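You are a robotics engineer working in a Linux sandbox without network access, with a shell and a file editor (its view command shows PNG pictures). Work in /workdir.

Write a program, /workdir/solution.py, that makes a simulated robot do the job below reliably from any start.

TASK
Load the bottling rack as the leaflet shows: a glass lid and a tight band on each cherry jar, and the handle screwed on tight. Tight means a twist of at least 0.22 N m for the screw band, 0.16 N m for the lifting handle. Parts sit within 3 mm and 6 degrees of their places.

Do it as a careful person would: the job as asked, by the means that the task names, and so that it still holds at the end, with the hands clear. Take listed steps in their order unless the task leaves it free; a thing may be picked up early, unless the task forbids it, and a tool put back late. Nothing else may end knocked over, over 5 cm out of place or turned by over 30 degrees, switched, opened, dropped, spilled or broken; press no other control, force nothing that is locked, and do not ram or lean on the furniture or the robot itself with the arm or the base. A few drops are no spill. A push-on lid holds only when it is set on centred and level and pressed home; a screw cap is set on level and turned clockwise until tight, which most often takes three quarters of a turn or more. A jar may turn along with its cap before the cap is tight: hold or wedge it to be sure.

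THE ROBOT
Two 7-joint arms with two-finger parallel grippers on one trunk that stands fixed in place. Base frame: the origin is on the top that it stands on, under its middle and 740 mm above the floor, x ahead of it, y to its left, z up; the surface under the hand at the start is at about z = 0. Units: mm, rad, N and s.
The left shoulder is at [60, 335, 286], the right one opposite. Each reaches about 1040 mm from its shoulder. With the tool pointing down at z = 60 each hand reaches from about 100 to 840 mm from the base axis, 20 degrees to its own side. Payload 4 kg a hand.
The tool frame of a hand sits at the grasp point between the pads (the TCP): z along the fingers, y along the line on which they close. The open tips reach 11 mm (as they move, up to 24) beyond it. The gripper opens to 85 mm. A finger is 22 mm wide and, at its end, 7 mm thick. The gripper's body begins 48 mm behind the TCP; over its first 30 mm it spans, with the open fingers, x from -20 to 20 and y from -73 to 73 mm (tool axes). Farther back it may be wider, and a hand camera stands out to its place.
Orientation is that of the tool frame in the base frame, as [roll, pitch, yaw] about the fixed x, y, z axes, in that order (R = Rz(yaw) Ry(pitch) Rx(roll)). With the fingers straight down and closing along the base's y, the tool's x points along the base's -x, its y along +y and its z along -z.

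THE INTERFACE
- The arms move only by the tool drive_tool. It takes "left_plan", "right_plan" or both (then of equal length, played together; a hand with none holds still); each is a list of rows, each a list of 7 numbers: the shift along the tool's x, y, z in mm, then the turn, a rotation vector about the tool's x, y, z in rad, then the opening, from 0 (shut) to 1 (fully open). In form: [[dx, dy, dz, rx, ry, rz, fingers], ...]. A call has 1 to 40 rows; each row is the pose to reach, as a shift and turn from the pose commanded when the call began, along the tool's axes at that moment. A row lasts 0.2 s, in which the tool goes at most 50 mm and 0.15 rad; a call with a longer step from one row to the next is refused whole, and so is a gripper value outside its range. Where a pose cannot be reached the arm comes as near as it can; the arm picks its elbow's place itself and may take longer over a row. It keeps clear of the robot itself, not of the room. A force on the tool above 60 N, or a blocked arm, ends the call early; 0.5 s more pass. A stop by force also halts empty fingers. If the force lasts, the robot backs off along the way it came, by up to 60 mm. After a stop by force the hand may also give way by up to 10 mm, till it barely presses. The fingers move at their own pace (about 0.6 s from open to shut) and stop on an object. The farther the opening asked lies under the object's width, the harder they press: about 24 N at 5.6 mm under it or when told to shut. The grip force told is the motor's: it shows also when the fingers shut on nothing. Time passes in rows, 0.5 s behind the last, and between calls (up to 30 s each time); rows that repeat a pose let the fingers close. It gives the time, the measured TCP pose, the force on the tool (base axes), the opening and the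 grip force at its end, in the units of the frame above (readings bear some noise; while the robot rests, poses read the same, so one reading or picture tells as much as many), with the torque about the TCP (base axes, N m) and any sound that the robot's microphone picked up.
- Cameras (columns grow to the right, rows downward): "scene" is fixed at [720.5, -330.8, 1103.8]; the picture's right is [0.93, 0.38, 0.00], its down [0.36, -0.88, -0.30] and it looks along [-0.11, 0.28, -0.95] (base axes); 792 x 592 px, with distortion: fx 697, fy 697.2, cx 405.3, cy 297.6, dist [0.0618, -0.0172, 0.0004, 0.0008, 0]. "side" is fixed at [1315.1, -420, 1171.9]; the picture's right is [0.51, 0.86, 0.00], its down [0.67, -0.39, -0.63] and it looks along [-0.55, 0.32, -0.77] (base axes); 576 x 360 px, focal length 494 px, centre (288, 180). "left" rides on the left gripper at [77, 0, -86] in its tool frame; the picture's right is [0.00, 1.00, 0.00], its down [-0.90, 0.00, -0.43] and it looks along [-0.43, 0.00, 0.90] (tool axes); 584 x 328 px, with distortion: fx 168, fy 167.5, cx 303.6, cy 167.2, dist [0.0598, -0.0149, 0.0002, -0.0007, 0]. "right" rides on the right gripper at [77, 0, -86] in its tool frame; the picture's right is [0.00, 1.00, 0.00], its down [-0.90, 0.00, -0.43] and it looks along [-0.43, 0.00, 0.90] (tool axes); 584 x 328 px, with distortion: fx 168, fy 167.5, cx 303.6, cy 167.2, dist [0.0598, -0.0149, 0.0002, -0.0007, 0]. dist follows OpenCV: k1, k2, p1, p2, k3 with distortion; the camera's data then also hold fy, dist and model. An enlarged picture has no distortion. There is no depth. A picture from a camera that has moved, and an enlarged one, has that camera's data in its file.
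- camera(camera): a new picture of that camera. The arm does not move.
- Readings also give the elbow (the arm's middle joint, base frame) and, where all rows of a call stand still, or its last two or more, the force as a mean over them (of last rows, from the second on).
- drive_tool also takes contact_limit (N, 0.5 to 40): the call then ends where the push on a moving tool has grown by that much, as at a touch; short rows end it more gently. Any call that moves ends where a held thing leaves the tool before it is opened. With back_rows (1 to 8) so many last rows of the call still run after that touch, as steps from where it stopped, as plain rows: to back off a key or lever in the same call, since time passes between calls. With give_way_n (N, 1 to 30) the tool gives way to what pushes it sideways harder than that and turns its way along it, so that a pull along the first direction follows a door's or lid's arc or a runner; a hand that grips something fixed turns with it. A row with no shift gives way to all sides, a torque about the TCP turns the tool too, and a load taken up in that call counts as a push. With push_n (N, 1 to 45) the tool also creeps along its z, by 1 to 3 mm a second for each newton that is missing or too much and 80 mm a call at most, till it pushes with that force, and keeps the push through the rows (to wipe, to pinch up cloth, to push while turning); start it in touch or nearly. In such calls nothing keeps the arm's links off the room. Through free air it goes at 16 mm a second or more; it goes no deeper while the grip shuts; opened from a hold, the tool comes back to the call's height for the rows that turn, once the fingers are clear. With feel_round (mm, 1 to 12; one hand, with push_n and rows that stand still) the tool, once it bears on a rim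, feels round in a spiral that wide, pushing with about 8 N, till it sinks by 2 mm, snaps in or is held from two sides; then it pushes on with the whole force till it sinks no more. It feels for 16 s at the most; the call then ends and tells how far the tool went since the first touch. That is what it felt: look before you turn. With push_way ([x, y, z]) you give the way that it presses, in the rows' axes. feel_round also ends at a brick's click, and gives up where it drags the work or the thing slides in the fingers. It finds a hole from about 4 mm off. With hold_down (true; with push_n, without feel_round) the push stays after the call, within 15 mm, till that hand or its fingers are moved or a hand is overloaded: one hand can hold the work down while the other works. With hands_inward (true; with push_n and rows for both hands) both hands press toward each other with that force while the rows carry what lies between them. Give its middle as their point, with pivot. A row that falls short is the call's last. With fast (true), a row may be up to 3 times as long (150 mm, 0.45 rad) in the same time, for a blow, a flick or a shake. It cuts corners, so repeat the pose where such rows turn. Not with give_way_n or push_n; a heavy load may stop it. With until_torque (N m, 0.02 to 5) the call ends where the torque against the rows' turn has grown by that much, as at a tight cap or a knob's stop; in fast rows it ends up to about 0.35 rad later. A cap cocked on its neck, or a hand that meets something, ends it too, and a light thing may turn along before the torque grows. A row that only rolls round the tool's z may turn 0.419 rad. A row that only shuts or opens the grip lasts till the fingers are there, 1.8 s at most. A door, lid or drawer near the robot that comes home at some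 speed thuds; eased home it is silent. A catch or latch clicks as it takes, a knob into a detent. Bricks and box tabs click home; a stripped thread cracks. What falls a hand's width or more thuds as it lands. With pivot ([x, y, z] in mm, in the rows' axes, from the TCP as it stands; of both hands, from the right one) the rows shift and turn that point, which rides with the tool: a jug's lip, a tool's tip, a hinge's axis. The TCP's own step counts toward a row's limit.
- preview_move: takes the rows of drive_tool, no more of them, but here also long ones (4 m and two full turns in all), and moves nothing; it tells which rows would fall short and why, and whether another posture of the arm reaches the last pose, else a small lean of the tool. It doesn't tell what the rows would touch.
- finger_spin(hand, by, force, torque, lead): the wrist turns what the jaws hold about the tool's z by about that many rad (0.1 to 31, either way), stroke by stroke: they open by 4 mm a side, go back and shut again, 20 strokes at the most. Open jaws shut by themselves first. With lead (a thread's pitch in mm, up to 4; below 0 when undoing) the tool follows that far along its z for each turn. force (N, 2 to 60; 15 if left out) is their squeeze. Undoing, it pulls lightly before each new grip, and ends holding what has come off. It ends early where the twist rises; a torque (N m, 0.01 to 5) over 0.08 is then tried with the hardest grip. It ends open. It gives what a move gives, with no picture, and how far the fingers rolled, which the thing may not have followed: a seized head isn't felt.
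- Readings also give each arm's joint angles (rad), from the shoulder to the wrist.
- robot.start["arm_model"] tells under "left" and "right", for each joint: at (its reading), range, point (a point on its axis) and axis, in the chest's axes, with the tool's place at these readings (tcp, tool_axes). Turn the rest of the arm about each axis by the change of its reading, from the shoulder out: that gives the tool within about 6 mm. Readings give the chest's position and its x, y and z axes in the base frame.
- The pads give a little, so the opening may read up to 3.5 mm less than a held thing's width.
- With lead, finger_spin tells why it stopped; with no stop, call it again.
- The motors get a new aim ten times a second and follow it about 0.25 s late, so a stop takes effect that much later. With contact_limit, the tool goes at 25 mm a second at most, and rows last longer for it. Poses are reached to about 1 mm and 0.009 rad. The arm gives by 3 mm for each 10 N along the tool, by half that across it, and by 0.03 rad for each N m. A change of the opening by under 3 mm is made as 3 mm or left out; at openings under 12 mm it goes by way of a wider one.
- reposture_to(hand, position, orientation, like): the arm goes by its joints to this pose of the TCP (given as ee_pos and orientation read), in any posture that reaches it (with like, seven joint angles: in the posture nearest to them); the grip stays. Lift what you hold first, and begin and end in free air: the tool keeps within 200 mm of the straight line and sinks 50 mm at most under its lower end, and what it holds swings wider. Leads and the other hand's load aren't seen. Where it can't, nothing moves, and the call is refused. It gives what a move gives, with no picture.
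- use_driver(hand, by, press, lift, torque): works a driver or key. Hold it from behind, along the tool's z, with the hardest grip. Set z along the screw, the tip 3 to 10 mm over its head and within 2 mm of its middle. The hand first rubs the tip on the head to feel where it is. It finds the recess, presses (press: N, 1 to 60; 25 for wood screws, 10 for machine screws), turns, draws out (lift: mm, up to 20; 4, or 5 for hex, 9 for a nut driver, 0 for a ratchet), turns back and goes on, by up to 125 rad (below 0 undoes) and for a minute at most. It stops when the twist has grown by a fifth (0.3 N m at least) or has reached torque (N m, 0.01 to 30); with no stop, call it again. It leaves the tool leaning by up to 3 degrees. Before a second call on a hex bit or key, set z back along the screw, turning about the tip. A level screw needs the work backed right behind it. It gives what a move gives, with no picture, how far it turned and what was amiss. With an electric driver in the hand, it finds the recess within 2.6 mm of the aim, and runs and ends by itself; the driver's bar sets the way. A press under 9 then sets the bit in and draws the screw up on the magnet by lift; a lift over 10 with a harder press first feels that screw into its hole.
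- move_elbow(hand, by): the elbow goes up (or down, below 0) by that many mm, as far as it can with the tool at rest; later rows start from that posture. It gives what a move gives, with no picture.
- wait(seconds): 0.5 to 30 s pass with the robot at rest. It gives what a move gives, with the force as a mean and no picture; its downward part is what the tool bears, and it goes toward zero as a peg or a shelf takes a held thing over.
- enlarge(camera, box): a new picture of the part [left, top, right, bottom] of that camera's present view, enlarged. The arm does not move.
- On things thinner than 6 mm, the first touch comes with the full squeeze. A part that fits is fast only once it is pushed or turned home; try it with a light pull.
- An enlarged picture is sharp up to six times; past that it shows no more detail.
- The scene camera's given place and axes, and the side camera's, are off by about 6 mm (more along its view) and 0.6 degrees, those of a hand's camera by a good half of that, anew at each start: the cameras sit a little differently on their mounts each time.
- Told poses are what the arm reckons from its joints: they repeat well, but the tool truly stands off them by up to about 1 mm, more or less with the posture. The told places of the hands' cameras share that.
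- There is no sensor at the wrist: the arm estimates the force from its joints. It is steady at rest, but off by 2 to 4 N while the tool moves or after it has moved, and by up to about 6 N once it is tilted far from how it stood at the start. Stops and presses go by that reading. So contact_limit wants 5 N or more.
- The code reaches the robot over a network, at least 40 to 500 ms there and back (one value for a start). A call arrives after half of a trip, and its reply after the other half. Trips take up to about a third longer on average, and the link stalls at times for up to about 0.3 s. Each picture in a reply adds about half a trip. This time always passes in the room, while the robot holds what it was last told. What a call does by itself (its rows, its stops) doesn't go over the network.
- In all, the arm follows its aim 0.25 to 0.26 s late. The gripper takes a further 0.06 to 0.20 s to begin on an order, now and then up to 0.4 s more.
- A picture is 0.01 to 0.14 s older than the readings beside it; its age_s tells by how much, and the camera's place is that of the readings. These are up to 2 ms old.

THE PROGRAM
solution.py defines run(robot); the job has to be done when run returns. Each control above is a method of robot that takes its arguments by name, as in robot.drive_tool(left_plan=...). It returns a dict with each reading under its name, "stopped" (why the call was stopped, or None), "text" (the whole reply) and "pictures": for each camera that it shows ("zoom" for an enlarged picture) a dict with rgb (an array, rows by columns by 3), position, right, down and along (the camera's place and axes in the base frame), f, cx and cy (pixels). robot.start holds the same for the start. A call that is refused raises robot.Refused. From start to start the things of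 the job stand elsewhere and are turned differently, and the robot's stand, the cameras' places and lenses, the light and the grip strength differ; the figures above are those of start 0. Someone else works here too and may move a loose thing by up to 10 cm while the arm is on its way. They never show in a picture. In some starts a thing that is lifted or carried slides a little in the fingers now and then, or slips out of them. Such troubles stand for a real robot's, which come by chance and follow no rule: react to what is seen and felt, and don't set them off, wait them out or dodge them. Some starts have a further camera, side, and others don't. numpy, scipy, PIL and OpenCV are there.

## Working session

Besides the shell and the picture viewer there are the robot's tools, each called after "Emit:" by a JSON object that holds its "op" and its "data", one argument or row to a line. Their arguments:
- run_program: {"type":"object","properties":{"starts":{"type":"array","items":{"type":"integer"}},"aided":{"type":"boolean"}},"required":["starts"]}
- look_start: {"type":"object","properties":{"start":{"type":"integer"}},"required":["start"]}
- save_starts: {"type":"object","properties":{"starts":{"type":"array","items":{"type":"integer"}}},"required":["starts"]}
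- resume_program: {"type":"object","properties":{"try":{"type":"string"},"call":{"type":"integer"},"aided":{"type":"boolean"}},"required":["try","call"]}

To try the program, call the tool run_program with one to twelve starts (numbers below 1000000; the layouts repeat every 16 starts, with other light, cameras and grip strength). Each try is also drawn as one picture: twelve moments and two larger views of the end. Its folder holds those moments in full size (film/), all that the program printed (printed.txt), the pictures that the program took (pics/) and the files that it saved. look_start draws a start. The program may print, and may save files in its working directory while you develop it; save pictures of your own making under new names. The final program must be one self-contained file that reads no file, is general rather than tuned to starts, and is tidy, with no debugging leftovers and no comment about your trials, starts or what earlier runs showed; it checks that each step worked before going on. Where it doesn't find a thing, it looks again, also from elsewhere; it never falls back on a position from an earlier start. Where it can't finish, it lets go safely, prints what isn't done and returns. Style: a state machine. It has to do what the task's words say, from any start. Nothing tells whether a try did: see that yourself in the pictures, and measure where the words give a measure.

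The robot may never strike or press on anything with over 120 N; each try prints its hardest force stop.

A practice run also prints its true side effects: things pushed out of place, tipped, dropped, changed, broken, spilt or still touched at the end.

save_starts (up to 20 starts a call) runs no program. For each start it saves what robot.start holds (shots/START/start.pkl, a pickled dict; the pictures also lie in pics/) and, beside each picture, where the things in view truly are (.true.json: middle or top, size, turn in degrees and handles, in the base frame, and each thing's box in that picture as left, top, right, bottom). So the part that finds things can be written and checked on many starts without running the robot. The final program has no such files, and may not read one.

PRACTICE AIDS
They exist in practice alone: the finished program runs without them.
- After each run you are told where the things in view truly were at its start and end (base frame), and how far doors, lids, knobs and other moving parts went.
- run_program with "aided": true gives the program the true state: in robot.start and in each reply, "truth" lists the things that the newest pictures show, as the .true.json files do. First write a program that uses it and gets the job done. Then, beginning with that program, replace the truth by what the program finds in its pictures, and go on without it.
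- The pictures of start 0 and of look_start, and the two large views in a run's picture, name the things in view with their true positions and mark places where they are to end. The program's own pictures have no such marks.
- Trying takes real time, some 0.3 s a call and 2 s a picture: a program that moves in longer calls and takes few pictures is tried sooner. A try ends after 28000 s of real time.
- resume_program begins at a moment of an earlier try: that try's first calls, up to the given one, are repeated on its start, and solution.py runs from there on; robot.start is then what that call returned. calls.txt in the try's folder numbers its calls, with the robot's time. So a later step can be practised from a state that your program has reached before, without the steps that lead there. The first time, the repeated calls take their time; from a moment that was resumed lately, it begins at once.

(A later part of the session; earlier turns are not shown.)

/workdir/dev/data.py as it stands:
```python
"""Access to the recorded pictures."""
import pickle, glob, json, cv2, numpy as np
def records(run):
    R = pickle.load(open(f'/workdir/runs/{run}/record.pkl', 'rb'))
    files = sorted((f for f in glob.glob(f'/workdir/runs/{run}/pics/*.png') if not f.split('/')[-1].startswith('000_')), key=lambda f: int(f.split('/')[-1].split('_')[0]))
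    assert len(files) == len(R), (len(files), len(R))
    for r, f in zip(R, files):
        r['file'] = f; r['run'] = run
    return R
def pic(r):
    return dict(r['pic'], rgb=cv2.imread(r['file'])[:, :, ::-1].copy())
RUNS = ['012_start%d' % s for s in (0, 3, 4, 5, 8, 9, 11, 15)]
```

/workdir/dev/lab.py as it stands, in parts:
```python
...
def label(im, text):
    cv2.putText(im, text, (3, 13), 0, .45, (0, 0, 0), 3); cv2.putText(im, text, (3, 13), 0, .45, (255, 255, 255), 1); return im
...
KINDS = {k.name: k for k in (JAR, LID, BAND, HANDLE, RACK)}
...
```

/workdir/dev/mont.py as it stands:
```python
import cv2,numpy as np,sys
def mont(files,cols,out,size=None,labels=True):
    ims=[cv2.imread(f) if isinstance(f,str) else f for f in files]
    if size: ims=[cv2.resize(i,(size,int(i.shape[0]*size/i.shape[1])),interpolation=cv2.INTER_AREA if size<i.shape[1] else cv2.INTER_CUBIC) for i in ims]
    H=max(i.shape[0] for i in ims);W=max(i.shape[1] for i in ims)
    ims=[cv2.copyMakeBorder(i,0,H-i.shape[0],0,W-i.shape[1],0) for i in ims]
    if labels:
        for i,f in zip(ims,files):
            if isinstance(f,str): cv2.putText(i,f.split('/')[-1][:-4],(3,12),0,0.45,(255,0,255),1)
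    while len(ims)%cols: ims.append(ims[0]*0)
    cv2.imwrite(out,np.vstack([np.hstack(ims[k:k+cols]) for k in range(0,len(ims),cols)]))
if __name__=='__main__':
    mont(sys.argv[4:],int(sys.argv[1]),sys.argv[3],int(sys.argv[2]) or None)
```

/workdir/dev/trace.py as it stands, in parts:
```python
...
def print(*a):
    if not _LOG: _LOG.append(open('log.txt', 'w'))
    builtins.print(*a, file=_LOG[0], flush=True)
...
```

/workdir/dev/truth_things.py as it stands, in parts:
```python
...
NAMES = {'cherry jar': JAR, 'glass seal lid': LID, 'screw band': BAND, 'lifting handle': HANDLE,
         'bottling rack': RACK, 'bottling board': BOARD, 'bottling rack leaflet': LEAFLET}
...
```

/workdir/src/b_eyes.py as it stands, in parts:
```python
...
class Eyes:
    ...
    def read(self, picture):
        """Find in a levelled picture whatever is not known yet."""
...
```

```bash
cd /workdir; cat src/e_job.py; cat dev/trace.py dev/truth_things.py dev/record.py dev/mess.py
```

```text
# ------------------------------------------------------------------------------- the job

class State(Enum):
    SURVEY = auto()
    SEARCH = auto()
    CHOOSE = auto()
    APPROACH = auto()
    GRASP = auto()
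    CARRY = auto()
    SET_DOWN = auto()
    TIGHTEN = auto()
    LET_GO = auto()
    RECOVER = auto()
    INSPECT = auto()
    FINISH = auto()


class Job:
    """The state machine: each state is a method that gives the next state."""
    SETBACKS = 16
    STEPS = 420
    SEARCHES = 3

    def __init__(self, robot):
        self.link = Link(robot)
        self.arms = [Arm(self.link, side) for side in ("right", "left")]
        self.world = World()
        self.planner = Planner(self.world, self.arms)
        self.eyes = Eyes(self.link, self.arms, self.world)
        self.plan = None
        self.at_work = False    # the hand is down at a thing
        self.holding = False    # and carries it
        self.in_doubt = False   # things may have moved since the last survey
        self.tight = set()      # the places where a band or the handle has come tight
        self.count = Counter()

    def run(self):
        state = State.SURVEY
        while state is not State.FINISH:
            try:
                state = getattr(self, state.name.lower())()
            except Setback as setback:
                print(f"{state.name.lower()}: {setback}")
                self.count["setbacks"] += 1
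                state = State.RECOVER
            self.count["steps"] += 1
            if self.count["setbacks"] > self.SETBACKS or self.count["steps"] > self.STEPS:
                state = State.FINISH
        self.finish()

    # Moves that several states share.

    def go(self, arm, goal, opening=None):
        """Take the empty hand to a pose."""
        path, _ = self.planner.travel(arm, arm.joints, goal, self.planner.terrain())
        if path is None:
            raise Setback(f"the {arm.side} arm has no way to its next pose")
        arm.move(path, opening=opening)

    def park(self, arm):
        """Take an empty hand aside and bring its arm into the rest posture."""
        if arm.resting:
            return
        pose, terrain = arm.pose, self.planner.terrain()
        inward = arm.shoulder[:2] + (pose[:2, 3] - arm.shoulder[:2]) * 400 / norm(
            pose[:2, 3] - arm.shoulder[:2])
        for goal in (arm.rest, upright((*inward, arm.rest[2, 3]), heading(pose)) @ FLIP):
            path, _ = self.planner.travel(arm, arm.joints, goal, terrain)
            if path and arm.can_follow(path):
                arm.move(path, opening=FULL_OPENING)
                break
        else:
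            arm.move([shift(z=max(0, arm.rest[2, 3] - pose[2, 3])) @ pose])
        if not arm.resting:
            arm.reset_posture()

    def take_turn(self, arm):
        """Clear the table for one arm."""
        for other in self.arms:
            if other is not arm:
                self.park(other)

    def views(self, arm, point, stations):
        """Take the hand in turn to those stations round a point that it can reach.

        A station is a heading from the arm's own, a height and a distance to the side."""
        bearing = np.arctan2(*(point[:2] - arm.shoulder[:2])[::-1])
        terrain = self.planner.terrain()
        for angle, height, side in stations:
            goal = upright((*point[:2], height), bearing + angle) @ FLIP @ shift(-25, side)
            goal[2, 3] += max(25 - terrain.gap(carried(goal, hand_cloud(FULL_OPENING)), 30), 0)
            path, _ = self.planner.travel(arm, arm.joints, goal, terrain)
            if path and arm.can_follow(path):
                arm.move(path, opening=FULL_OPENING)
                yield

    def calibrate(self, arm):
        """Find how the hand's camera sits, from views of the rack all round."""
        self.take_turn(arm)
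        stations = (-1.9, 130, 35), (0, 230, 0), (0, 120, 0), (1.9, 130, -35)
        self.eyes.calibrate(arm, self.views(arm, self.world.rack.pose[:3, 3], stations))

    def grips(self):
        return abs(self.plan.arm.width - self.plan.kind.width + 0.5) < 3.5

    def check_hold(self):
        if not self.grips():
            raise Setback(f"the {self.plan.kind.name} is not in the fingers")

    def is_slack(self, place):
        stack = self.world.stacks[place]
        return bool(stack and stack[-1].pitch) and place not in self.tight

    def free_hand(self):
        """Lower what the working hand holds till it bears, open and draw back."""
        plan, holding, self.holding = self.plan, self.holding, False
        if plan is None or not self.at_work:
            return
        arm = plan.arm
        if holding and arm.width > 5:
            arm.feel_to(shift(z=-130) @ arm.pose, 8)
        if arm.width < plan.kind.width + PLAY - 2:
            arm.grip(plan.kind.width + PLAY)
        self.at_work = False
        arm.move([drawn_back(arm.pose, plan.kind)], step=25)

    # The states.

    def survey(self):
        """With both arms aside, find everything on the table."""
        for arm in self.arms:
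            if self.world.rack is None and arm.pose[2, 3] < arm.rest[2, 3] - 40:
                arm.move([shift(z=arm.rest[2, 3] - arm.pose[2, 3]) @ arm.pose])
            self.park(arm)
        self.eyes.survey()
        self.in_doubt = False
        return State.CHOOSE if self.eyes.sees_all else State.SEARCH

    def search(self):
        """Look for what the scene camera misses with the hands, from places over the table."""
        self.count["searches"] += 1
        for arm in self.arms:
            if not self.eyes.sees_all:
                self.eyes.search(arm)
        for arm, distance in itertools.product(self.arms, (300, 600)):
            if not self.eyes.sees_all and self.count["searches"] <= self.SEARCHES:
                self.take_turn(arm)
                point = np.array([distance, arm.shoulder[1] / 3, 0])
                for _ in self.views(arm, point, [(0, 330, 0)]):
                    self.eyes.search(arm)
        if not self.eyes.rack_seen:
            raise Setback("the rack is not in sight")
        return State.CHOOSE

    def choose(self):
        """Plan the next move that the leaflet asks for."""
        world, planner = self.world, self.planner
        kind, places = world.next_step()
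        if self.in_doubt:
            return State.SURVEY
        if kind is None:
            return State.INSPECT
        for arm in self.arms:
            if arm.cramped:
                self.park(arm)
        if not any(world.stacks) and not world.is_flat(world.rack.pose):
            self.plan = planner.staging(world.rack, [])
            if self.plan:
                return State.APPROACH
        busy = [arm for arm in self.arms if not arm.resting]
        parts = [thing for thing in world.loose if thing.kind is kind]
        parts.sort(key=lambda thing: apart(thing.pose, world.rack.pose) + sum(
            min(200, 100 * arm.strain(thing.pose @ hold_on(kind, 0))) for arm in busy))
        for thing in parts:
            self.plan = planner.fitting(thing, places) or planner.staging(thing, places)
            if self.plan:
                return State.APPROACH
        raise Setback(f"no {kind.name} can be reached" if parts else f"no {kind.name} is in sight")

    def approach(self):
        """Go before the thing and look where exactly it is."""
        plan, arm = self.plan, self.plan.arm
        if not self.planner.has_the_table(arm):
            self.take_turn(arm)
            return State.CHOOSE
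        if not self.eyes.cameras[arm].calibrated:
            self.calibrate(arm)
            return State.CHOOSE
        self.go(arm, drawn_back(plan.grasp, plan.kind), opening=plan.kind.width + PLAY)
        planned, was_flat = plan.grasp, tilt(plan.thing.pose) <= FLAT
        self.eyes.look_at(arm, plan.thing, 16)
        terrain = self.planner.terrain(without=plan.thing)
        if (norm(plan.grasp[:3, 3] - planned[:3, 3]) > 20 or tilt(inv(planned) @ plan.grasp) > 0.2
                or was_flat != (tilt(plan.thing.pose) <= FLAT)
                or self.planner.hand_cost(arm, plan.grasp, plan.kind, terrain) == np.inf):
            return State.CHOOSE
        return State.GRASP

    def grasp(self):
        plan, arm = self.plan, self.plan.arm
        over = plan.grasp @ shift(z=-(plan.kind.height - plan.kind.tip + 8))
        self.at_work = True
        arm.move([over], step=25)
        self.eyes.look_at(arm, plan.thing, 4)
        for _ in range(2):
            left = arm.feel_to(plan.grasp, 9)
            if left < 2:
                break
        else:
            raise Setback(f"the fingers met something {left:.0f} mm before the grasp")
        arm.grip(0)
        self.check_hold()
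        self.holding = True
        return State.CARRY

    def carry(self):
        plan, arm = self.plan, self.plan.arm
        path = self.planner.carry(plan, arm.joints, self.planner.terrain(without=plan.thing))
        if path is None:
            raise Setback(f"there is no way to carry the {plan.kind.name}")
        arm.move(path, step=30)
        self.check_hold()
        return State.SET_DOWN

    def aim(self):
        """Look how the thing sits in the hand and where its seat is, and hover over that."""
        plan, arm = self.plan, self.plan.arm
        for _ in range(3):
            if plan.kind is not RACK:
                plan.hold = self.eyes.look_in_hand(arm, plan.kind, plan.hold)
            if plan.place is not None:
                held = Thing(plan.kind, arm.pose @ inv(plan.hold))
                seat = self.eyes.look_at_seat(arm, held, plan.place)
                angle = heading(held.pose) - heading(seat)
                if not plan.kind.round:
                    angle -= wrapped(angle, TAU / plan.kind.sides)
                plan.goal = seat @ turn(z=angle)
            error = inv(arm.pose) @ plan.hover
            arm.move([plan.hover], step=15)
            self.check_hold()
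            if plan.place is None or norm(error[:3, 3]) < 5 and tilt(error) < 0.06:
                return

    def set_down(self):
        """Lower the thing till it bears, and make sure that it went in."""
        plan, arm = self.plan, self.plan.arm
        for _ in range(3):
            self.aim()
            if plan.place is None:
                arm.feel_to(shift(z=-4) @ plan.release, 12 if plan.kind is RACK else 7)
                return State.LET_GO
            for limit in (8, 8, 12):
                proud = arm.feel_to(plan.goal @ shift(z=-5) @ plan.hold, limit) - 5
                if proud < 2:
                    break
            self.check_hold()
            if proud < 2.5:
                return State.TIGHTEN if plan.kind.pitch else State.LET_GO
            print(f"the {plan.kind.name} stands {proud:.0f} mm proud of its seat")
            arm.move([plan.hover], step=15)
        raise Setback(f"the {plan.kind.name} doesn't go into its seat")

    def regrip(self, axis, turned):
        """Open, roll back as far as the wrist goes and take the part again, centred."""
        plan, arm, kind = self.plan, self.plan.arm, self.plan.kind
        arm.grip(FULL_OPENING if kind is HANDLE else kind.width + PLAY)
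        depth = min(kind.pitch * turned / TAU, kind.seat - kind.home)
        angle = heading(inv(axis) @ arm.pose)
        centred = axis @ shift(z=-depth) @ hold_on(kind, angle)
        arm.move([centred])
        back = arm.room_to_roll(-1)
        if kind is HANDLE:
            back -= back % np.pi
        if back:
            arm.roll(-back)
        arm.move([centred @ turn(z=-back)])
        arm.grip(0)
        self.check_hold()

    def tighten(self):
        """Turn a band or the handle clockwise, stroke by stroke, till it is tight."""
        plan, arm, kind = self.plan, self.plan.arm, self.plan.kind
        axis, start = plan.goal, arm.pose
        self.holding = False
        self.world.loose.remove(plan.thing)
        self.world.stacks[plan.place].append(kind)
        arm.move([axis @ shift(z=-kind.pitch * angle / TAU) @ turn(z=-angle) @ inv(axis) @ start
                  for angle in np.linspace(0, FIRST_TURN, 8)[1:]])
        turned = FIRST_TURN
        free_run = (kind.seat - kind.home) / kind.pitch * TAU - 0.7
        while turned < free_run:
            self.regrip(axis, turned)
            stroke = min(arm.room_to_roll(1), free_run - turned + 0.01)
            if stroke < 0.01:
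                raise Setback("the wrist has no room to turn")
            turned += arm.roll(stroke, kind.pitch)[0]
        tight = self.twist_band() if kind is BAND else self.twist_handle(axis, turned)
        if not tight:
            raise Setback(f"the {kind.name} doesn't come tight")
        self.tight.add(plan.place)
        return State.LET_GO

    def twist_band(self):
        arm = self.plan.arm
        for _ in range(2):
            reply = self.link.call("finger_spin", hand=arm.side, by=5.0, force=30, torque=0.33,
                                   lead=1.5)
            arm.opening = min(arm.width / FULL_OPENING, 1.0)
            if "rose to the torque" in (reply["stopped"] or ""):
                return True
        return False

    def twist_handle(self, axis, turned):
        arm, limit = self.plan.arm, turned + 2 * TAU
        while turned < limit:
            if arm.room_to_roll(1) < 1.2:
                self.regrip(axis, turned)
            slack = arm.twist
            angle, stopped = arm.roll(min(arm.room_to_roll(1) - 0.3, 2), HANDLE.pitch, rate=0.07,
                                      until_torque=0.4)
            turned += angle
            for _ in range(5 if stopped else 0):
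                if arm.twist - slack > 0.5 and arm.twist > 0.45:
                    return True
                turned += arm.roll(0.03)[0]
        return False

    def let_go(self):
        """Open, draw back and look whether the thing stands as it should."""
        plan, arm, world = self.plan, self.plan.arm, self.world
        plan.thing.pose = arm.pose @ inv(plan.hold)
        self.holding = False
        self.free_hand()
        if plan.place is None:
            position = plan.thing.pose[:3, 3]
            plan.thing.pose = upright((*position[:2], world.ground(position)),
                                      heading(plan.thing.pose))
            self.eyes.look_at(arm, plan.thing, 16)
            if plan.kind is RACK:
                self.calibrate(arm)
            return State.CHOOSE
        if plan.thing in world.loose:
            world.loose.remove(plan.thing)
            world.stacks[plan.place].append(plan.kind)
        if not self.eyes.sits_right(arm, plan.place):
            raise Setback(f"the {plan.kind.name} doesn't sit in its place")
        return State.CHOOSE

    def recover(self):
        """Take back what is held, free the hand and look at everything anew."""
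        plan, self.in_doubt = self.plan, True
        if self.holding and self.grips() and plan.goal is not plan.thing.pose:
            plan.goal, plan.place = plan.thing.pose, None
            return State.CARRY
        self.free_hand()
        return State.SURVEY

    def inspect(self):
        """With the hands clear, look the whole rack over."""
        for arm in self.arms:
            self.park(arm)
        self.eyes.survey()
        return State.FINISH if self.world.next_step()[0] is None else State.CHOOSE

    def finish(self):
        """Leave the hands empty and clear, and tell how far the job got."""
        for step in (self.free_hand, *(partial(self.park, arm) for arm in self.arms)):
            try:
                step()
            except Setback as setback:
                print(f"finish: {setback}")
        fitted = Counter(kind for stack in self.world.stacks for kind in stack)
        lacking = [f"{kind.count - fitted[kind]} x {kind.name} not fitted" for kind in PARTS
                   if fitted[kind] < kind.count]
        lacking += [f"the {stack[-1].name} at place {place + 1} is not tight"
                    for place, stack in enumerate(self.world.stacks) if self.is_slack(place)]
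        print("Not done: " + "; ".join(lacking) if lacking else "The rack is loaded.")


def run(robot):
    Job(robot).run()

# ---- development only: tracing
import builtins, time as _time, traceback
_LOG = []; _T0 = _time.time()
def print(*a):
    if not _LOG: _LOG.append(open('log.txt', 'w'))
    builtins.print(*a, file=_LOG[0], flush=True)
def _traced(name):
    f = getattr(Job, name)
    def g(self, *a, **k):
        c = _time.process_time(); t = self.link.readings['t']
        if _time.time() - _T0 > 4800 and name != 'finish':
            print('WALL CLOCK'); return State.FINISH
        try:
            return f(self, *a, **k)
        finally:
            p = self.plan
            s = ''
            if p and name == 'choose':
                s = '%s %s at %s tilt %.0f -> %s %s pitch %.0f cost %.1f' % (p.arm.side, p.kind.name, p.thing.pose[:3, 3].round(), np.degrees(tilt(p.thing.pose)), p.place, p.goal[:3, 3].round(), np.degrees(tilt(p.hold @ FLIP)), p.cost)
            elif p: s = 'z %.1f w %.1f F %s Tz %.2f q %s' % (p.arm.pose[2, 3], p.arm.width, p.arm.reading('wrist_force').round(), p.arm.twist, p.arm.joints.round(1))
            print('[%.0f +%.0f cpu %.1f] %s' % (t, self.link.readings['t'] - t, _time.process_time() - c, name), s)
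    setattr(Job, name, g)
for _s in State:
    _traced(_s.name.lower())
_call = Link.call
def _logged(self, name, **k):
    r = _call(self, name, **k)
    for l in r.get('text', '').split('\n'):
        if l.startswith('sound') or 'thud' in l or 'crack' in l or 'click' in l or 'out of reach' in l or (name == 'preview_move' and 'short' in l) or l.startswith('fingers rolled'):
            print('    |', name, l[:200])
    if r.get('stopped') and 'as much as was asked' not in r['stopped']: print('    |', name, 'stopped:', r['stopped'])
    if 'truth' in r: _watch(self, r['truth'])
    return r
_seen = {}
def _watch(link, truth):
    tools = [np.array(link.readings[s + '_ee_pos']) for s in ('left', 'right')]
    for t in truth:
        old = _seen.get(t['name'], [])
        c = np.array(t['centre'])
        if _seen.get('init') and min([norm(c - o) for o in old] + [999]) > 6 and min(norm(c - p) for p in tools) > 75:
            print('    * t %.0f' % link.readings['t'], t['name'], 'now at', t['centre'], 'tilt', t['tilt'], 'tools', [p.round() for p in tools])
        _seen.setdefault(t['name'], []).append(c) if min([norm(c - o) for o in old] + [999]) > 1 else None
    _seen['init'] = True
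Link.call = _logged
_run = run
def run(robot):
    np.set_printoptions(suppress=True, linewidth=200)
    try:
        _run(robot)
    except Exception:
        print(traceback.format_exc()); builtins.print('CRASH')
    builtins.print(open('log.txt').read().strip().split('\n')[-2][:100])

# ---- development only: eyes that read the truth, and record the pictures that real eyes would take
import pickle, builtins, time as _time
NAMES = {'cherry jar': JAR, 'glass seal lid': LID, 'screw band': BAND, 'lifting handle': HANDLE,
         'bottling rack': RACK, 'bottling board': BOARD, 'bottling rack leaflet': LEAFLET}
RECORD = []


def true_things(truth):
    out = []
    board = [t for t in truth if t['name'] == 'bottling board']
    if board:
        true_things.board = upright((*board[0]['centre'][:2], 0), np.radians(board[0]['yaw']))
    B = true_things.board
    for t in truth:
        kind = NAMES.get(t['name'])
        if kind is None: continue
        c = np.array(t['centre'], float)
        if 'pose' in t:
            out.append(Thing(kind, t['pose'].copy())); continue
        if kind in (BOARD, LEAFLET):
            out.append(Thing(kind, upright((c[0], c[1], 0), np.radians(t['yaw'])))); continue
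        l = carried(inv(B), c)[:2]; k = np.argmax(np.abs(l) - BOARD_HALF)
        o = B[:3, k] * np.sign(l[k]); ax = np.cross(UP, o) * np.radians(t['tilt'] if t['tilt'] > 1 else 0)
        R = turn(*ax); yaw = np.radians(t['yaw'])
        xs = [(R @ turn(z=a))[:2, 0] for a in yaw + np.linspace(-.3, .3, 61)]
        a = yaw + np.linspace(-.3, .3, 61)[np.argmin([abs(wrapped(np.arctan2(x[1], x[0]) - yaw)) for x in xs])]
        if kind in (LID, BAND): a = heading(B)
        P = shift(*c) @ R @ turn(z=a) @ shift(z=-kind.height / 2)
        if t['tilt'] <= 1:
            for z in (0, 10):
                if abs(P[2, 3] - z) < 1.1: P[2, 3] = z
        out.append(Thing(kind, P))
    return out



# ---- development only: records pictures and compares what is found with the truth
import pickle
_REC = []; _CTX = {}
def _truth(link):
    try: return true_things(link.readings['truth']) if 'truth' in link.readings else None
    except Exception: return None
def _err(link, kind, pose):
    T = _truth(link); T = [t for t in T or [] if t.kind is kind]
    if not T: return ''
    t = min(T, key=lambda t: norm(middle(kind, t.pose) - middle(kind, pose)))
    h = 0 if kind.round else np.degrees(wrapped(heading(pose) - heading(t.pose), TAU / max(kind.sides, 2)))
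    return 'err %s tilt %.0f/%.0f yaw %.1f' % ((middle(kind, pose) - middle(kind, t.pose)).round(1), np.degrees(tilt(pose)), np.degrees(tilt(t.pose)), h)
_enl = Camera.enlarged
def _enlarged(self, centre, share):
    p = _enl(self, centre, share); w = _CTX['eyes'].world; d = self.link.readings['pictures']['zoom']
    _REC.append(dict(_CTX['meta'], cam=self.name, t=self.link.readings['t'], truth=self.link.readings.get('truth'), pic={k: v for k, v in d.items() if k != 'rgb'}, tool=self.carrier,
                     width=self.arm.width if self.arm else None, mount=self.mount.pose, screens=p.screens, stacks=[[k.name for k in s] for s in w.stacks],
                     world=[(t.kind.name, t.pose.copy()) for t in [w.board, w.leaflet, w.rack] + w.loose if t]))
    pickle.dump(_REC, open('record.pkl', 'wb')); return p
Camera.enlarged = _enlarged
_SC = []
def _scored(owner, name):
    f = getattr(owner, name) if owner else globals()[name]
    def g(*a, **k):
        r = f(*a, **k); _SC.append('%.2f' % r[0]); return r
    setattr(owner, name, g) if owner else globals().__setitem__(name, g)
_scored(Finder, 'near'); _scored(Finder, 'seated'); _scored(None, 'find_in_hand'); _scored(None, 'fitted')
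def _watched(name, tag, meta, report):
    f = getattr(Eyes, name)
    def g(self, *a):
        _CTX.update(eyes=self, meta=dict(meta(self, *a), tag=tag)); _SC.clear()
        try: r = f(self, *a)
        except Setback: print('    ~', tag, 'FAILED', _SC[-2:]); raise
        print('    ~', tag, report(self, self.scene.link, r, *a)); return r
    setattr(Eyes, name, g)
def _world(e, L, r, *a):
    w = e.world; T = _truth(L); s = 'stacks %s loose %s' % ([len(x) for x in w.stacks], ' '.join(t.kind.name[0] + ('%.0f' % np.degrees(tilt(t.pose)) if tilt(t.pose) > FLAT else '') for t in w.loose))
    if w.rack: s += ' rack %s %.0f' % (w.rack.pose[:3, 3].round(1), np.degrees(heading(w.rack.pose)))
    if w.board: s += ' board %s' % w.board.pose[:2, 3].round(1)
    return s + (' NO LEAFLET' if not w.leaflet else '')
_watched('survey', 'survey', lambda e: {}, _world)
_watched('search', 'search', lambda e, arm: {}, _world)
_watched('calibrate', 'calib', lambda e, arm, v: {}, lambda e, L, r, arm, v: _err(L, RACK, e.world.rack.pose) + ' ' + _world(e, L, r))
_watched('look_at', 'look', lambda e, arm, t, reach: dict(kind=t.kind.name, guess=t.pose.copy(), reach=reach), lambda e, L, r, arm, t, reach: '%s %s moved %.1f tilt %.0f %s' % (t.kind.name, _SC[-1], norm(t.pose[:3, 3] - _CTX['meta']['guess'][:3, 3]), np.degrees(tilt(t.pose)), _err(L, t.kind, t.pose)))
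_watched('look_in_hand', 'held', lambda e, arm, k, hold: dict(kind=k.name, guess=arm.pose @ inv(hold)), lambda e, L, r, arm, k, hold: '%s slid %s %.0f %s' % (_SC[-1], ((inv(r) - inv(hold))[:3, 3]).round(1), np.degrees(tilt(r @ inv(hold))), _err(L, k, arm.pose @ inv(r))))
_watched('look_at_seat', 'seat', lambda e, arm, held, place: dict(kind=held.kind.name, place=place, guess=held.pose), lambda e, L, r, arm, held, place: '%s jar %s %s' % (_SC, (inv(e.world.seat(place, 0)) @ r)[:2, 3].round(1), _err(L, JAR, r @ shift(z=JAR.home - held.kind.seat)) if held.kind.round else _err(L, RACK, e.world.rack.pose)))
_watched('sits_right', 'placed', lambda e, arm, place: dict(kind=e.world.stacks[place][-1].name, place=place), lambda e, L, r, arm, place: '%s %s' % (r, _SC[-1]))
_park = Job.park
def _parked(self, arm):
    was = arm.resting; _park(self, arm)
    if not was and self.world.rack and 0 < sum(map(len, self.world.stacks)) < 13 and 'truth' in self.link.readings:
        _CTX['meta'] = dict(tag='stacks'); self.eyes.scene.close_up(middle(RACK, self.world.rack.pose), 150)
Job.park = _parked

# ---- development only: lets go of things on the way, and records where they end
import random
JUNK = Kind("junk", 42, 0, 0, 0, 1)
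_carry = Job.carry
def _messy(self):
    plan, arm, w = self.plan, self.plan.arm, self.world
    if not hasattr(self, 'rng'):
        seed = int(abs(self.link.robot.start['left_ee_pos'][0]) * 10); self.rng = random.Random(seed); self.jars = MODE(self)
    rng = self.rng; kind = plan.kind
    if plan.place is None or kind is JAR and not self.jars or kind is JAR and rng.random() < 0.2 or kind is LID and sum(len(s) == 2 for s in w.stacks) < 1:
        return _carry(self)
    path = self.planner.carry(plan, arm.joints, self.planner.terrain(without=plan.thing))
    poses = in_steps(arm.pose, path, 30) + [path[-1]]
    base = arm.pose[2, 3]
    hot = [k for k, p in enumerate(poses) if p[2, 3] - base > 24 or w.inside_rack(p[:3, 3]) > -30]
    k = rng.choice(hot)
    rows = as_rows(arm.pose, (poses + [poses[-1]] * 3)[:k + 3], 0.0)[:40]
    arm.opening = (kind.width + 5) / 85
    for r in rows[max(k - 1, 0):]: r[6] = arm.opening
    before = [np.array(t['centre']) for t in self.link.readings['truth'] if NAMES.get(t['name']) is kind and norm(np.array(t['centre'])[:2] - plan.thing.pose[:2, 3]) > 12]
    arm.drive(rows)
    at = arm.pose
    _CTX['meta'] = dict(tag='dropped', kind=kind.name, guess=at @ inv(plan.hold)); self.eyes.cameras[arm].enlarged(np.array([292, 164]), 1)
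    self.holding = self.at_work = False
    arm.move([shift(z=max(0, 200 - at[2, 3])) @ at], opening=85)
    w.loose.remove(plan.thing)
    self.park(arm)
    _CTX['meta'] = dict(tag='mess', kind=kind.name, guess=at @ inv(plan.hold)); self.eyes.scene.overview()
    self.eyes.scene.enlarged(np.array([396, 296]), 1)
    T = [t for t in self.link.readings['truth'] if NAMES.get(t['name']) is kind]
    self.known = getattr(self, 'known', [])
    others = [middle(kind, t.pose) for t in w.loose + w.fitted() if t.kind is kind] + [c for kk, c in self.known if kk is kind]
    t = max(T, key=lambda t: min([norm(np.array(t['centre']) - o) for o in others] + [999]), default=None)
    far = t and min([norm(np.array(t['centre']) - o) for o in others] + [999])
    rel = lambda p: carried(inv(w.rack.pose), p).round()
    if t and far > 9:
        c = np.array(t['centre']); self.known.append((kind, c))
        print('DROP', kind.name, 'row %d/%d hot %d' % (k, len(poses), len(hot)), 'from', rel((poses[k] @ inv(plan.hold))[:3, 3]), 'to', rel(c), 'tilt', t['tilt'], 'place', PLACES[plan.place])
        w.loose.append(Thing(replace(JUNK, height=c[2] + 30), shift(*c[:2])))
        try:
            for _ in self.views(arm, c, [(rng.uniform(-2, -0.5), c[2] + 130, 20), (rng.uniform(0.5, 2), c[2] + 110, -20)]):
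                _CTX['meta'] = dict(tag='fallen', kind=kind.name, centre=c); self.eyes.cameras[arm].close_up(c, 90)
        except Setback as e: print('views', e)
    else:
        print('DROP', kind.name, 'row %d/%d hot %d' % (k, len(poses), len(hot)), 'from', rel((poses[k] @ inv(plan.hold))[:3, 3]), 'LOST')
    self.skip = getattr(self, 'skip', Counter()); self.skip[kind] += 1
    if kind is JAR: self.blocked = getattr(self, 'blocked', []) + [plan.place]
    return State.CHOOSE
Job.carry = _messy
_choose = Job.choose
def _chosen(self):
    w = self.world
    left = [k for k in PARTS if any(t.kind is k for t in w.loose)]
    if not left or getattr(self, 'jars', False) and left[0] is not JAR: return State.FINISH
    k = left[0]
    places = [STUD] if k is HANDLE else [p for p in range(4) if (not w.stacks[p] and p not in getattr(self, 'blocked', []) if k is JAR else w.stacks[p][-1:] != [k])]
    w.next_step = lambda: (k, places)
    return _choose(self)
Job.choose = _chosen
Job.recover = lambda self: State.FINISH
Job.park = _park
MODE = lambda job: abs(job.link.robot.start['left_ee_pos'][0] * 10) % 2 < 1
_run2 = run
def run(robot):
    _run2(robot)
    builtins.print('\n'.join(l for l in open('log.txt').read().split('\n') if l.startswith('DROP')))
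```

```bash
cd /workdir; cat dev/lab.py dev/fake.py dev/sum.py; ls runs | tr '\n' ' '; nproc
```

```text
"""Loads the program's parts and the recorded data, for experiments."""
import sys, time, pickle; sys.path.insert(0, '/workdir/dev')
import os
for _f in ('src/a_base.py', 'src/c_motion.py', 'src/b_vision.py', 'src/b_find.py', 'src/b_eyes.py'):
    if os.path.exists('/workdir/' + _f): exec(compile(open('/workdir/' + _f).read(), _f, 'exec'))
_t = open('/workdir/dev/truth_eyes.py').read(); exec(_t[:_t.index('class Eyes')])
from data import *
from mont import mont
np.set_printoptions(suppress=True, linewidth=200, precision=2)
def start_truth(run):
    s = int(run.split('start')[1]) % 16
    import json
    t = json.load(open(f'/workdir/shots/{s}/pics/000_scene.true.json'))
    return true_things(t if isinstance(t, list) else t['things'])
def draw(p, sightings, zoom=1, box=None):
    im = cv2.resize(p.rgb[:, :, ::-1].clip(0, 255).astype(np.uint8), None, fx=zoom, fy=zoom, interpolation=cv2.INTER_CUBIC)
    allp = []
    for s in sightings:
        if not len(s.lines): continue
        px, w = p.lines(carried(s.thing.pose, s.lines)); c = s.misfit(1.0)[1]; allp.append(px)
        for u, k in zip(px, c):
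            cv2.circle(im, (int(((u.real + .5) * zoom - .5) * 16), int(((u.imag + .5) * zoom - .5) * 16)), 14, (0, 255, 0) if k > .4 else (255, 0, 255), -1, cv2.LINE_AA, 4)
    if box and allp:
        a = np.concatenate(allp) * zoom; c = complex(a.real.min() + a.real.max(), a.imag.min() + a.imag.max()) / 2; h = max(np.ptp(a.real), np.ptp(a.imag)) * .65
        M = np.array([[box / 2 / h, 0, box / 2 - c.real * box / 2 / h], [0, box / 2 / h, box / 2 - c.imag * box / 2 / h]])
        im = cv2.warpAffine(im, M, (box, box))
    return im
def label(im, text):
    cv2.putText(im, text, (3, 13), 0, .45, (0, 0, 0), 3); cv2.putText(im, text, (3, 13), 0, .45, (255, 255, 255), 1); return im
def twist(P): return np.r_[P[:3, 3], np.degrees(rotation_vector(P))]
KINDS = {k.name: k for k in (JAR, LID, BAND, HANDLE, RACK)}
def screens(tool, width): return [planes(carried(tool, corners(*b)), 1.0) for b in hand_boxes(width)[:6]]
def true_near(r, kind, pose):
    return min((t for t in true_things(r['truth']) if t.kind is kind), key=lambda t: norm(t.pose[:3, 3] - pose[:3, 3]))
def close_looks(kind, tags=('look', 'held', 'placed'), runs=RUNS, fallen=False):
    cal = pickle.load(open('/tmp/cal.pkl', 'rb'))
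    for run in runs:
        start_truth(run)
        for i, r in enumerate(records(run)):
            if r['tag'] in tags and r.get('kind') == kind.name and (run.endswith('11') and i > 17) == fallen:
                g = r['guess'] if 'guess' in r else [t for t in true_things(r['truth']) if t.kind is RACK][0].pose @ shift(*PLACES[r['place']], kind.home)
                t = true_near(r, kind, g)
                if kind in (LID, BAND): t.pose = t.pose @ turn(z=heading(g) - heading(t.pose))
                yield r, Picture.of(pic(r), r['tool'], Mount(cal[run, r['cam']][0]), screens(r['tool'], r['width'])), t

def fitted_true(r):
    T = true_things(r['truth']); rack = [t for t in T if t.kind is RACK][0]
    return [Thing(KINDS[k], rack.pose @ shift(*PLACES[i], KINDS[k].home)) for i, st in enumerate(r['stacks']) for k in st]
def true_world(run):
    w = World()
    for t in start_truth(run):
        if t.kind in (BOARD, LEAFLET, RACK): setattr(w, t.kind.name, t)
    return w
def error(kind, true, pose):
    d = middle(kind, pose) - middle(kind, true); h = 0 if kind in (LID, BAND) else np.degrees(wrapped(heading(pose) - heading(true), TAU / kind.sides))
    return np.r_[d, np.degrees(tilt(inv(true) @ pose)), h]
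import json
def shot(s, cam='scene'):
    """An undistorted start picture with the true things of that start."""
    st = pickle.load(open(f'/workdir/shots/{s}/start.pkl', 'rb')); d = st['pictures'].get(cam)
    th = {}
    for c in st['pictures']:
        for t in json.load(open(f'/workdir/shots/{s}/pics/000_{c}.true.json'))['things']: th[(t['name'], tuple(t['centre']))] = t
    return st, (undist(d) if d else None), true_things(list(th.values()))
def undist(d):
    rgb = d['rgb']
    if 'dist' in d: rgb = cv2.undistort(rgb, np.array([[d['f'], 0, d['cx'] - .5], [0, d['f'], d['cy'] - .5], [0, 0, 1]]), np.array(d['dist']))
    return dict(d, rgb=rgb)

def told(data):
    axes = np.column_stack([data[axis] for axis in ("right", "down", "along")])
    return shift(*data["position"]) @ turn(*rotation_vector(axes))
def scene_pic(d): return Picture.of(d, shift(), Mount(told(d)), [])
def panorama(run, which=0):
    R = records(run); k = [i for i, r in enumerate(R) if r['tag'] == 'survey'][which]
    return Picture.levelled([scene_pic(undist(pic(r))) for r in R[k:k + 7]], 2 / 3), R[k]
def show(im, path='/tmp/m.png'): cv2.imwrite(path, im[..., ::-1].clip(0, 255).astype(np.uint8) if im.ndim == 3 else (im / im.max() * 255).clip(0, 255).astype(np.uint8))
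def arm_screens(st):
    import types
    L = Link(types.SimpleNamespace(start=st))
    return [planes(s) for h in ('left', 'right') for s in Arm(L, h).solids()]
def shown(r):
    """A picture recorded by the real eyes."""
    return Picture.of(pic(r), r['tool'], Mount(r['mount']), r['screens'])
def believed(r):
    w = World(stacks=[[KINDS[k] for k in s] for s in r['stacks']])
    for n, p in r['world']:
        if n in ('board', 'leaflet', 'rack'): setattr(w, n, Thing({'board': BOARD, 'leaflet': LEAFLET, 'rack': RACK}[n], p))
        else: w.loose.append(Thing(KINDS[n], p))
    return w
def overviews(run):
    R = [r for r in records(run) if r['tag'] in ('survey', 'search')]
    for k in range(0, len(R) - 8, 9): yield Picture.levelled([shown(r) for r in R[k:k + 9]], 2 / 3), R[k]
def bare_eyes(w):
    e = Eyes.__new__(Eyes); e.world, e.finder, e.rack_seen = w, Finder(w), False; return e
"""Kinematic stand-in for the robot, to test the logic.  usage: fake.py LAYOUT..."""
import sys, os, json, pickle, types, numpy as np
def load(parts):
    m = types.ModuleType('sol'); sys.modules['sol'] = m
    exec(compile(''.join(open('/workdir/' + p).read() for p in parts), 'sol', 'exec'), m.__dict__); return m
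class Refused(Exception): pass
class Fake:
    Refused = Refused
    def __init__(s, m, n, shuffle=None):
        s.m = m; st = pickle.load(open(f'/workdir/shots/{n}/start.pkl', 'rb')); th = {}
        for c in ['scene', 'side', 'left', 'right']:
            for t in json.load(open(f'/workdir/shots/{n}/pics/000_{c}.true.json'))['things']: th[(t['name'], tuple(t['centre']))] = t
        s.things = m.true_things(list(th.values()))
        if not any(t.kind is m.LEAFLET for t in s.things): s.things.append(m.Thing(m.LEAFLET, m.true_things.board @ m.shift(370, 274)))
        s.start = st; s.t = 0; L = m.Link(s); s.arm = {h: m.Arm(L, h) for h in ('left', 'right')}
        s.q = {h: a.joints for h, a in s.arm.items()}; s.w = {h: 85. for h in s.arm}; s.held = {h: None for h in s.arm}; s.tw = 0
        s.start.update({k: v for k, v in s.reply().items() if k != 'pictures'})
    def reply(s, stopped=None, text=''):
        m = s.m; r = dict(stopped=stopped, text=text, t=s.t, pictures={}); N = {v: k for k, v in m.NAMES.items()}
        for h, a in s.arm.items():
            T = a.forward(s.q[h])[0]
            r.update({h + '_ee_pos': T[:3, 3], h + '_orientation': m.Rotation.from_matrix(T[:3, :3]).as_euler('xyz'), h + '_joint angles': s.q[h], h + '_grip_width': s.w[h], h + '_wrist_force': [0, 0, 0], h + '_ft_torque': [0, 0, s.tw]})
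        r['truth'] = [dict(name=N[t.kind], pose=t.pose, centre=m.carried(t.pose, (0, 0, t.kind.height / 2)), yaw=np.degrees(m.heading(t.pose)), tilt=0) for t in s.things]
        return r
    def ik(s, a, q, G):
        m = s.m
        for _ in range(30):
            T, A, P = a.forward(q); e = np.r_[(G[:3, 3] - T[:3, 3]) / 1000, .3 * m.rotation_vector(G[:3, :3] @ T[:3, :3].T)]
            if np.linalg.norm(e) < 5e-5: break
            J = np.r_[np.cross(A, T[:3, 3] - P).T / 1000, .3 * A.T]
            q = np.clip(q + J.T @ np.linalg.solve(J @ J.T + 1e-4 * np.eye(6), e), a.limits[:, 0], a.limits[:, 1])
        return q
    def floor(s, t):
        m = s.m; rack = [x for x in s.things if x.kind is m.RACK][0]; p = t.pose[:3, 3]
        if t is not rack and any(m.apart(rack.pose @ m.shift(*P, 0), t.pose) < 4 for P in m.PLACES): return rack.pose[2, 3] + t.kind.seat
        return m.World(board=[x for x in s.things if x.kind is m.BOARD][0]).ground(p)
    def drive_tool(s, left_plan=None, right_plan=None, contact_limit=None, until_torque=None):
        m = s.m; h = 'left' if left_plan else 'right'; rows = left_plan or right_plan; a = s.arm[h]; B = a.forward(s.q[h])[0]; prev = np.eye(4); s.t += .8
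        assert 1 <= len(rows) <= 40
        for r in rows:
            M = m.shift(*r[:3]) @ m.turn(*r[3:6]); d = np.linalg.inv(prev) @ M; prev = M; rv = m.rotation_vector(d)
            assert np.linalg.norm(d[:3, 3]) <= 50 and np.linalg.norm(rv) <= (.419 if np.abs(rv[:2]).max() < 1e-6 else .15), (d, rv)
            s.t += .2; s.q[h] = s.ik(a, s.q[h], B @ M); T = a.forward(s.q[h])[0]
            if r[6] == 0 and not s.held[h]:
                c = [t for t in s.things if t.kind.width and np.linalg.norm(m.carried(t.pose, (0, 0, t.kind.tip)) - m.carried(T, (0, 0, m.finger_reach(t.kind.width)))) < 10]
                c.sort(key=lambda t: -t.kind.width if t.kind is not m.JAR else 0)
                s.w[h] = c[0].kind.width if c else 0
                if c: s.held[h] = (c[0], np.linalg.inv(T) @ c[0].pose)
            elif r[6] > 0:
                s.w[h] = r[6] * 85; s.tw = 0
                if s.held[h]:
                    t = s.held[h][0]; z = s.floor(t)
                    t.pose = m.upright((*t.pose[:2, 3], z - (t.kind.seat - t.kind.home if z > 12 else 0)), m.heading(t.pose)); s.held[h] = None
            if s.held[h]:
                t, H = s.held[h]; t.pose = T @ H
                if contact_limit and m.carried(t.pose, m.thing_cloud(t.kind))[:, 2].min() < s.floor(t) + 1: return s.reply('the force on the tool changed by as much as was asked')
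                if until_torque and r[5] > .6: s.tw = .8; return s.reply('the torque grew by the amount asked')
            # collision audit
            skip = s.held[h][0] if s.held[h] else None
            near = [t for t in s.things if t is not skip and not (t.kind.width and np.linalg.norm(m.carried(np.linalg.inv(T) @ t.pose, (0, 0, t.kind.tip))[:2]) < 12)]
            if s.audit and m.Terrain(near).gap(m.carried(T, m.hand_cloud(int(s.w[h]))), 0) < 0: m.print('  !! COLLISION', h, T[:3, 3].round())
        return s.reply()
    audit = True
    def preview_move(s, **k): s.t += .3; return dict(text='every row is in reach', stopped=None)
    def reposture_to(s, hand, position, orientation, like): s.q[hand] = np.array(like); s.t += 3; return s.reply()
    def finger_spin(s, hand, **k):
        s.drive_tool(**{hand + '_plan': [[0, 0, 0, 0, 0, 0, .75]]}); s.t += 10; return s.reply('the twist at the wrist rose to the torque asked for')
    def camera(s, **k): s.t += .4; return s.reply()
    enlarge = wait = camera
if __name__ == '__main__':
    for n in sys.argv[1:]:
        os.makedirs(f'/tmp/fake/{n}', exist_ok=True); os.chdir(f'/tmp/fake/{n}')
        m = load(['src/a_base.py', 'dev/truth_eyes.py', 'src/c_motion.py', 'src/d_plan.py', 'src/e_job.py', 'dev/trace.py'])
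        f = Fake(m, n); m.run(f); L = open('log.txt').read()
        print('layout', n, 't %.0f' % f.t, 'moves', L.count('] approach'), 'recover', L.count('] recover'), 'collisions', L.count('!!'), 'staged', L.count('-> None'))
"""Summary of runs: usage sum.py NNN"""
import sys, glob, re
for d in sorted(glob.glob(f'/workdir/runs/{sys.argv[1]}_start*'), key=lambda d: int(d.split('start')[1])):
    L = open(d + '/log.txt').read().split('\n')
    print('==', d.split('_')[-1], L[-2][:14], 'moves', sum('] grasp' in l for l in L), 'staged', sum('] let_go' in l for l in L) - sum('~ placed' in l for l in L), '|', L[-3][:110])
    n = 0
    for i, l in enumerate(L[:-3]):
        m = re.search(r'slid \[(.*?)\] (\d+)', l); e = re.search(r'err \[(.*?)\]', l)
        odd = (l and not l.startswith(('[', '    ~', '    |', '    * ')) or 'FAILED' in l or 'placed False' in l or '~ search' in l or 'NO LEAF' in l
               or l.startswith('    |') and not re.search('rolled|rose to the torque|torque against|fall short', l) or l.startswith('    * ') and 'leaflet' not in l
               or m and (max(abs(float(x)) for x in m[1].split()) > 3 or int(m[2]) > 4) or e and max(abs(float(x)) for x in e[1].split()) > 2.2)
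        if odd and n < int((sys.argv + [8])[2]): print('  ', i + 1, l.strip()[:150]); n += 1
002_start0 004_start10 005_start26 006_start26 006_start42 006_start58 007_start10 008_start106 008_start26 008_start42 008_start58 008_start74 008_start90 009_start26 009_start42 009_start58 010_start0 010_start11 010_start15 010_start3 010_start8 010_start9 011_start15 012_start0 012_start11 012_start15 012_start3 012_start4 012_start5 012_start8 012_start9 013_start0 014_start0 015_start1 015_start12 015_start13 015_start14 015_start2 015_start31 015_start6 015_start7 016_start14 017_start12 018_start16 018_start17 018_start18 018_start21 018_start22 018_start23 018_start24 018_start29 018_start3 018_start4 2
```

```bash
cd /workdir; grep -h DROP runs/018_start*/log.txt | cut -c1-170; for r in runs/015*; do echo == $r; grep -n -E "setback|^[a-z_]+:|thud|left the|slid \[.*\] (1[0-9]|[5-9])" $r/log.txt | head -8 | cut -c1-160; done
```

```text
DROP lid row 7/19 hot 14 from [151.  50.  61.] to [173.  52.   7.] tilt 0 place (-43, 43)
DROP lid row 23/26 hot 25 from [-43.  43.  90.] to [-1. 19. 26.] tilt 21 place (-43, 43)
DROP lid row 1/15 hot 14 from [133. -40.  43.] to [134. -40.   7.] tilt 0 place (-43, 43)
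DROP band row 8/19 hot 18 from [133. -31.  72.] to [219. -66.  11.] tilt 180 place (-43, 43)
DROP band row 1/15 hot 14 from [ 59. 127.  38.] to [ 59. 123.  11.] tilt 0 place (-43, -43)
DROP band row 15/24 hot 23 from [ 50. -60.  90.] to [ 94. -65.  15.] tilt 9 place (-43, -43)
DROP band row 5/24 hot 23 from [244.  54.  64.] to [254.  69.  11.] tilt 0 place (-43, -43)
DROP handle row 10/17 hot 16 from [56. 43. 90.] to [88. 69. 60.] tilt 0 place (0, 0)
DROP jar row 4/14 hot 10 from [-104.   52.   34.] to [-100.   53.   37.] tilt 65 place (43, -43)
DROP jar row 11/19 hot 12 from [-125.  -22.   78.] to [-158.  -36.   36.] tilt 0 place (-43, 43)
DROP jar row 16/19 hot 15 from [-43. -43.  54.] to [-31. -51.  45.] tilt 66 place (-43, -43)
DROP jar row 4/14 hot 10 from [  1. 122.  25.] to [ -5. 145.  36.] tilt 0 place (43, -43)
DROP jar row 17/25 hot 9 from [-114.   38.   32.] to [-138.  -30.   26.] tilt 72 place (-43, -43)
DROP jar row 9/14 hot 10 from [15. 38. 35.] to [29. 37. 45.] tilt 64 place (-43, 43)
DROP lid row 4/17 hot 16 from [136. -50.  45.] to [147. -71.   7.] tilt 0 place (-43, 43)
DROP lid row 3/24 hot 23 from [238. 115.  64.] to [238. 116.   7.] tilt 0 place (-43, 43)
DROP lid row 14/19 hot 15 from [ 8. 39. 90.] to [-28. 123.   7.] tilt 0 place (-43, 43)
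DROP band row 9/19 hot 18 from [121. -26.  84.] to [110.  24.  11.] tilt 180 place (-43, 43)
DROP band row 15/17 hot 16 from [-43.  43.  96.] to [-3. -1. 18.] tilt 180 place (-43, 43)
DROP band row 14/17 hot 16 from [-43.  43.  96.] to [-7. -4. 39.] tilt 180 place (-43, 43)
DROP band row 3/17 hot 16 from [217. -31.  48.] to [243. -38.  11.] tilt 0 place (-43, 43)
DROP handle row 3/17 hot 14 from [140. 107.  34.] to [150. 116.  60.] tilt 0 place (0, 0)
DROP jar row 6/14 hot 11 from [ 3. 74. 34.] to [-2. 93. 41.] tilt 14 place (-43, -43)
DROP jar row 15/22 hot 16 from [-15.  37.  82.] to [-29.  35.  45.] tilt 63 place (43, 43)
DROP jar row 12/14 hot 11 from [43. 43. 33.] to [56. 50. 45.] tilt 65 place (43, 43)
DROP lid row 9/18 hot 14 from [-120.  -32.   84.] to [-139.  -39.    7.] tilt 0 place (43, -43)
DROP lid row 4/16 hot 15 from [-127.   78.   68.] to [-137.   84.    7.] tilt 0 place (43, -43)
DROP lid row 15/18 hot 17 from [ 43. -43.  90.] to [  5. -26.  22.] tilt 40 place (43, -43)
DROP band row 17/20 hot 19 from [ 43. -43.  96.] to [  96. -114.   11.] tilt 0 place (43, -43)
DROP band row 16/18 hot 17 from [ 43. -43.  96.] to [-12.  -3.  42.] tilt 58 place (43, -43)
DROP band row 15/18 hot 17 from [ 43. -43.  96.] to [-461. -709. -739.] tilt 0 place (43, -43)
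DROP band row 13/19 hot 18 from [-28. -12.  90.] to [-99.  -9.  15.] tilt 171 place (43, -43)
DROP handle row 17/22 hot 14 from [ -0. -19.  88.] to [ -0. -50.  36.] tilt 61 place (0, 0)
DROP lid row 13/14 hot 13 from [43. 43. 88.] to [44. 43. 80.] tilt 0 place (43, 43)
DROP lid row 19/23 hot 15 from [-60.  43.  90.] to [-115.   41.    7.] tilt 180 place (-43, 43)
== runs/015_start1
198:tighten: the wrist has no room to turn
== runs/015_start12
51:carry: the right arm fell short
89:let_go: the lid doesn't sit in its place
135:let_go: the lid doesn't sit in its place
144:grasp: the lid is not in the fingers
160:let_go: the lid doesn't sit in its place
185:let_go: the lid doesn't sit in its place
211:let_go: the lid doesn't sit in its place
219:choose: no lid can be reached
== runs/015_start13
197:approach: the band is not where it was
== runs/015_start14
== runs/015_start2
228:choose: no jar is in sight
240:choose: no jar is in sight
252:choose: no jar is in sight
264:choose: no jar is in sight
272:choose: no jar is in sight
280:choose: no jar is in sight
288:choose: no jar is in sight
296:choose: no jar is in sight
== runs/015_start31
12:grasp: the rack is not where it was
31:approach: the rack is not where it was
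40:grasp: the rack is not where it was
49:grasp: the rack is not where it was
58:grasp: the rack is not where it was
67:grasp: the rack is not where it was
76:grasp: the rack is not where it was
85:grasp: the rack is not where it was
== runs/015_start6
12:    ~ held 0.32 slid [ 5.9 -0.2 -2.1] 5 err [-3.2  0.7  1. ] tilt 5/0 yaw 2.8
102:grasp: the lid is not where it was
138:    | drive_tool stopped: stopped in row 11 (right hand): the held thing left the tool; the commanded pose is now the measured one
140:carry: the right arm was stopped: stopped in row 11 (right hand): the held thing left the tool; the commanded pose is now the measured one
== runs/015_start7
```

```bash
cd /workdir; cat dev/data.py dev/mont.py; cat > dev/f1.py <<'EOF'
exec(open('/workdir/dev/lab.py').read())
ims=[]
for run in ['018_start18','018_start21','018_start23','018_start24']:
    for i,r in enumerate(records(run)):
        if r['tag']=='fallen':
            t=min([t for t in r['truth'] if NAMES.get(t['name']) is KINDS[r['kind']]],key=lambda t:norm(np.array(t['centre'])-r['centre']))
            im=pic(r)['rgb'][:,:,::-1].copy(); h,w=im.shape[:2]
            ims.append(label(im[:, w//2-h//2:w//2+h//2].copy(),f"{run[9:]} {i} {r['kind']} tilt {t['tilt']}"))
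print(len(ims), t)
rows=[np.hstack((ims+[ims[0]*0]*6)[k:k+6]) for k in range(0,len(ims),6)]
cv2.imwrite('/tmp/m.png',np.vstack(rows))
EOF
OMP_NUM_THREADS=1 python3 dev/f1.py
```

```text
"""Access to the recorded pictures."""
import pickle, glob, json, cv2, numpy as np
def records(run):
    R = pickle.load(open(f'/workdir/runs/{run}/record.pkl', 'rb'))
    files = sorted((f for f in glob.glob(f'/workdir/runs/{run}/pics/*.png') if not f.split('/')[-1].startswith('000_')), key=lambda f: int(f.split('/')[-1].split('_')[0]))
    assert len(files) == len(R), (len(files), len(R))
    for r, f in zip(R, files):
        r['file'] = f; r['run'] = run
    return R
def pic(r):
    return dict(r['pic'], rgb=cv2.imread(r['file'])[:, :, ::-1].copy())
RUNS = ['012_start%d' % s for s in (0, 3, 4, 5, 8, 9, 11, 15)]
import cv2,numpy as np,sys
def mont(files,cols,out,size=None,labels=True):
    ims=[cv2.imread(f) if isinstance(f,str) else f for f in files]
    if size: ims=[cv2.resize(i,(size,int(i.shape[0]*size/i.shape[1])),interpolation=cv2.INTER_AREA if size<i.shape[1] else cv2.INTER_CUBIC) for i in ims]
    H=max(i.shape[0] for i in ims);W=max(i.shape[1] for i in ims)
    ims=[cv2.copyMakeBorder(i,0,H-i.shape[0],0,W-i.shape[1],0) for i in ims]
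    if labels:
        for i,f in zip(ims,files):
            if isinstance(f,str): cv2.putText(i,f.split('/')[-1][:-4],(3,12),0,0.45,(255,0,255),1)
    while len(ims)%cols: ims.append(ims[0]*0)
    cv2.imwrite(out,np.vstack([np.hstack(ims[k:k+cols]) for k in range(0,len(ims),cols)]))
if __name__=='__main__':
    mont(sys.argv[4:],int(sys.argv[1]),sys.argv[3],int(sys.argv[2]) or None)
18 {'name': 'cherry jar', 'centre': [256.0, 276.0, 55.0], 'size': [58.0, 50.0, 72.0], 'yaw': -151.0, 'tilt': 65, 'foot_top_z': [17.0, 93.0]}
```

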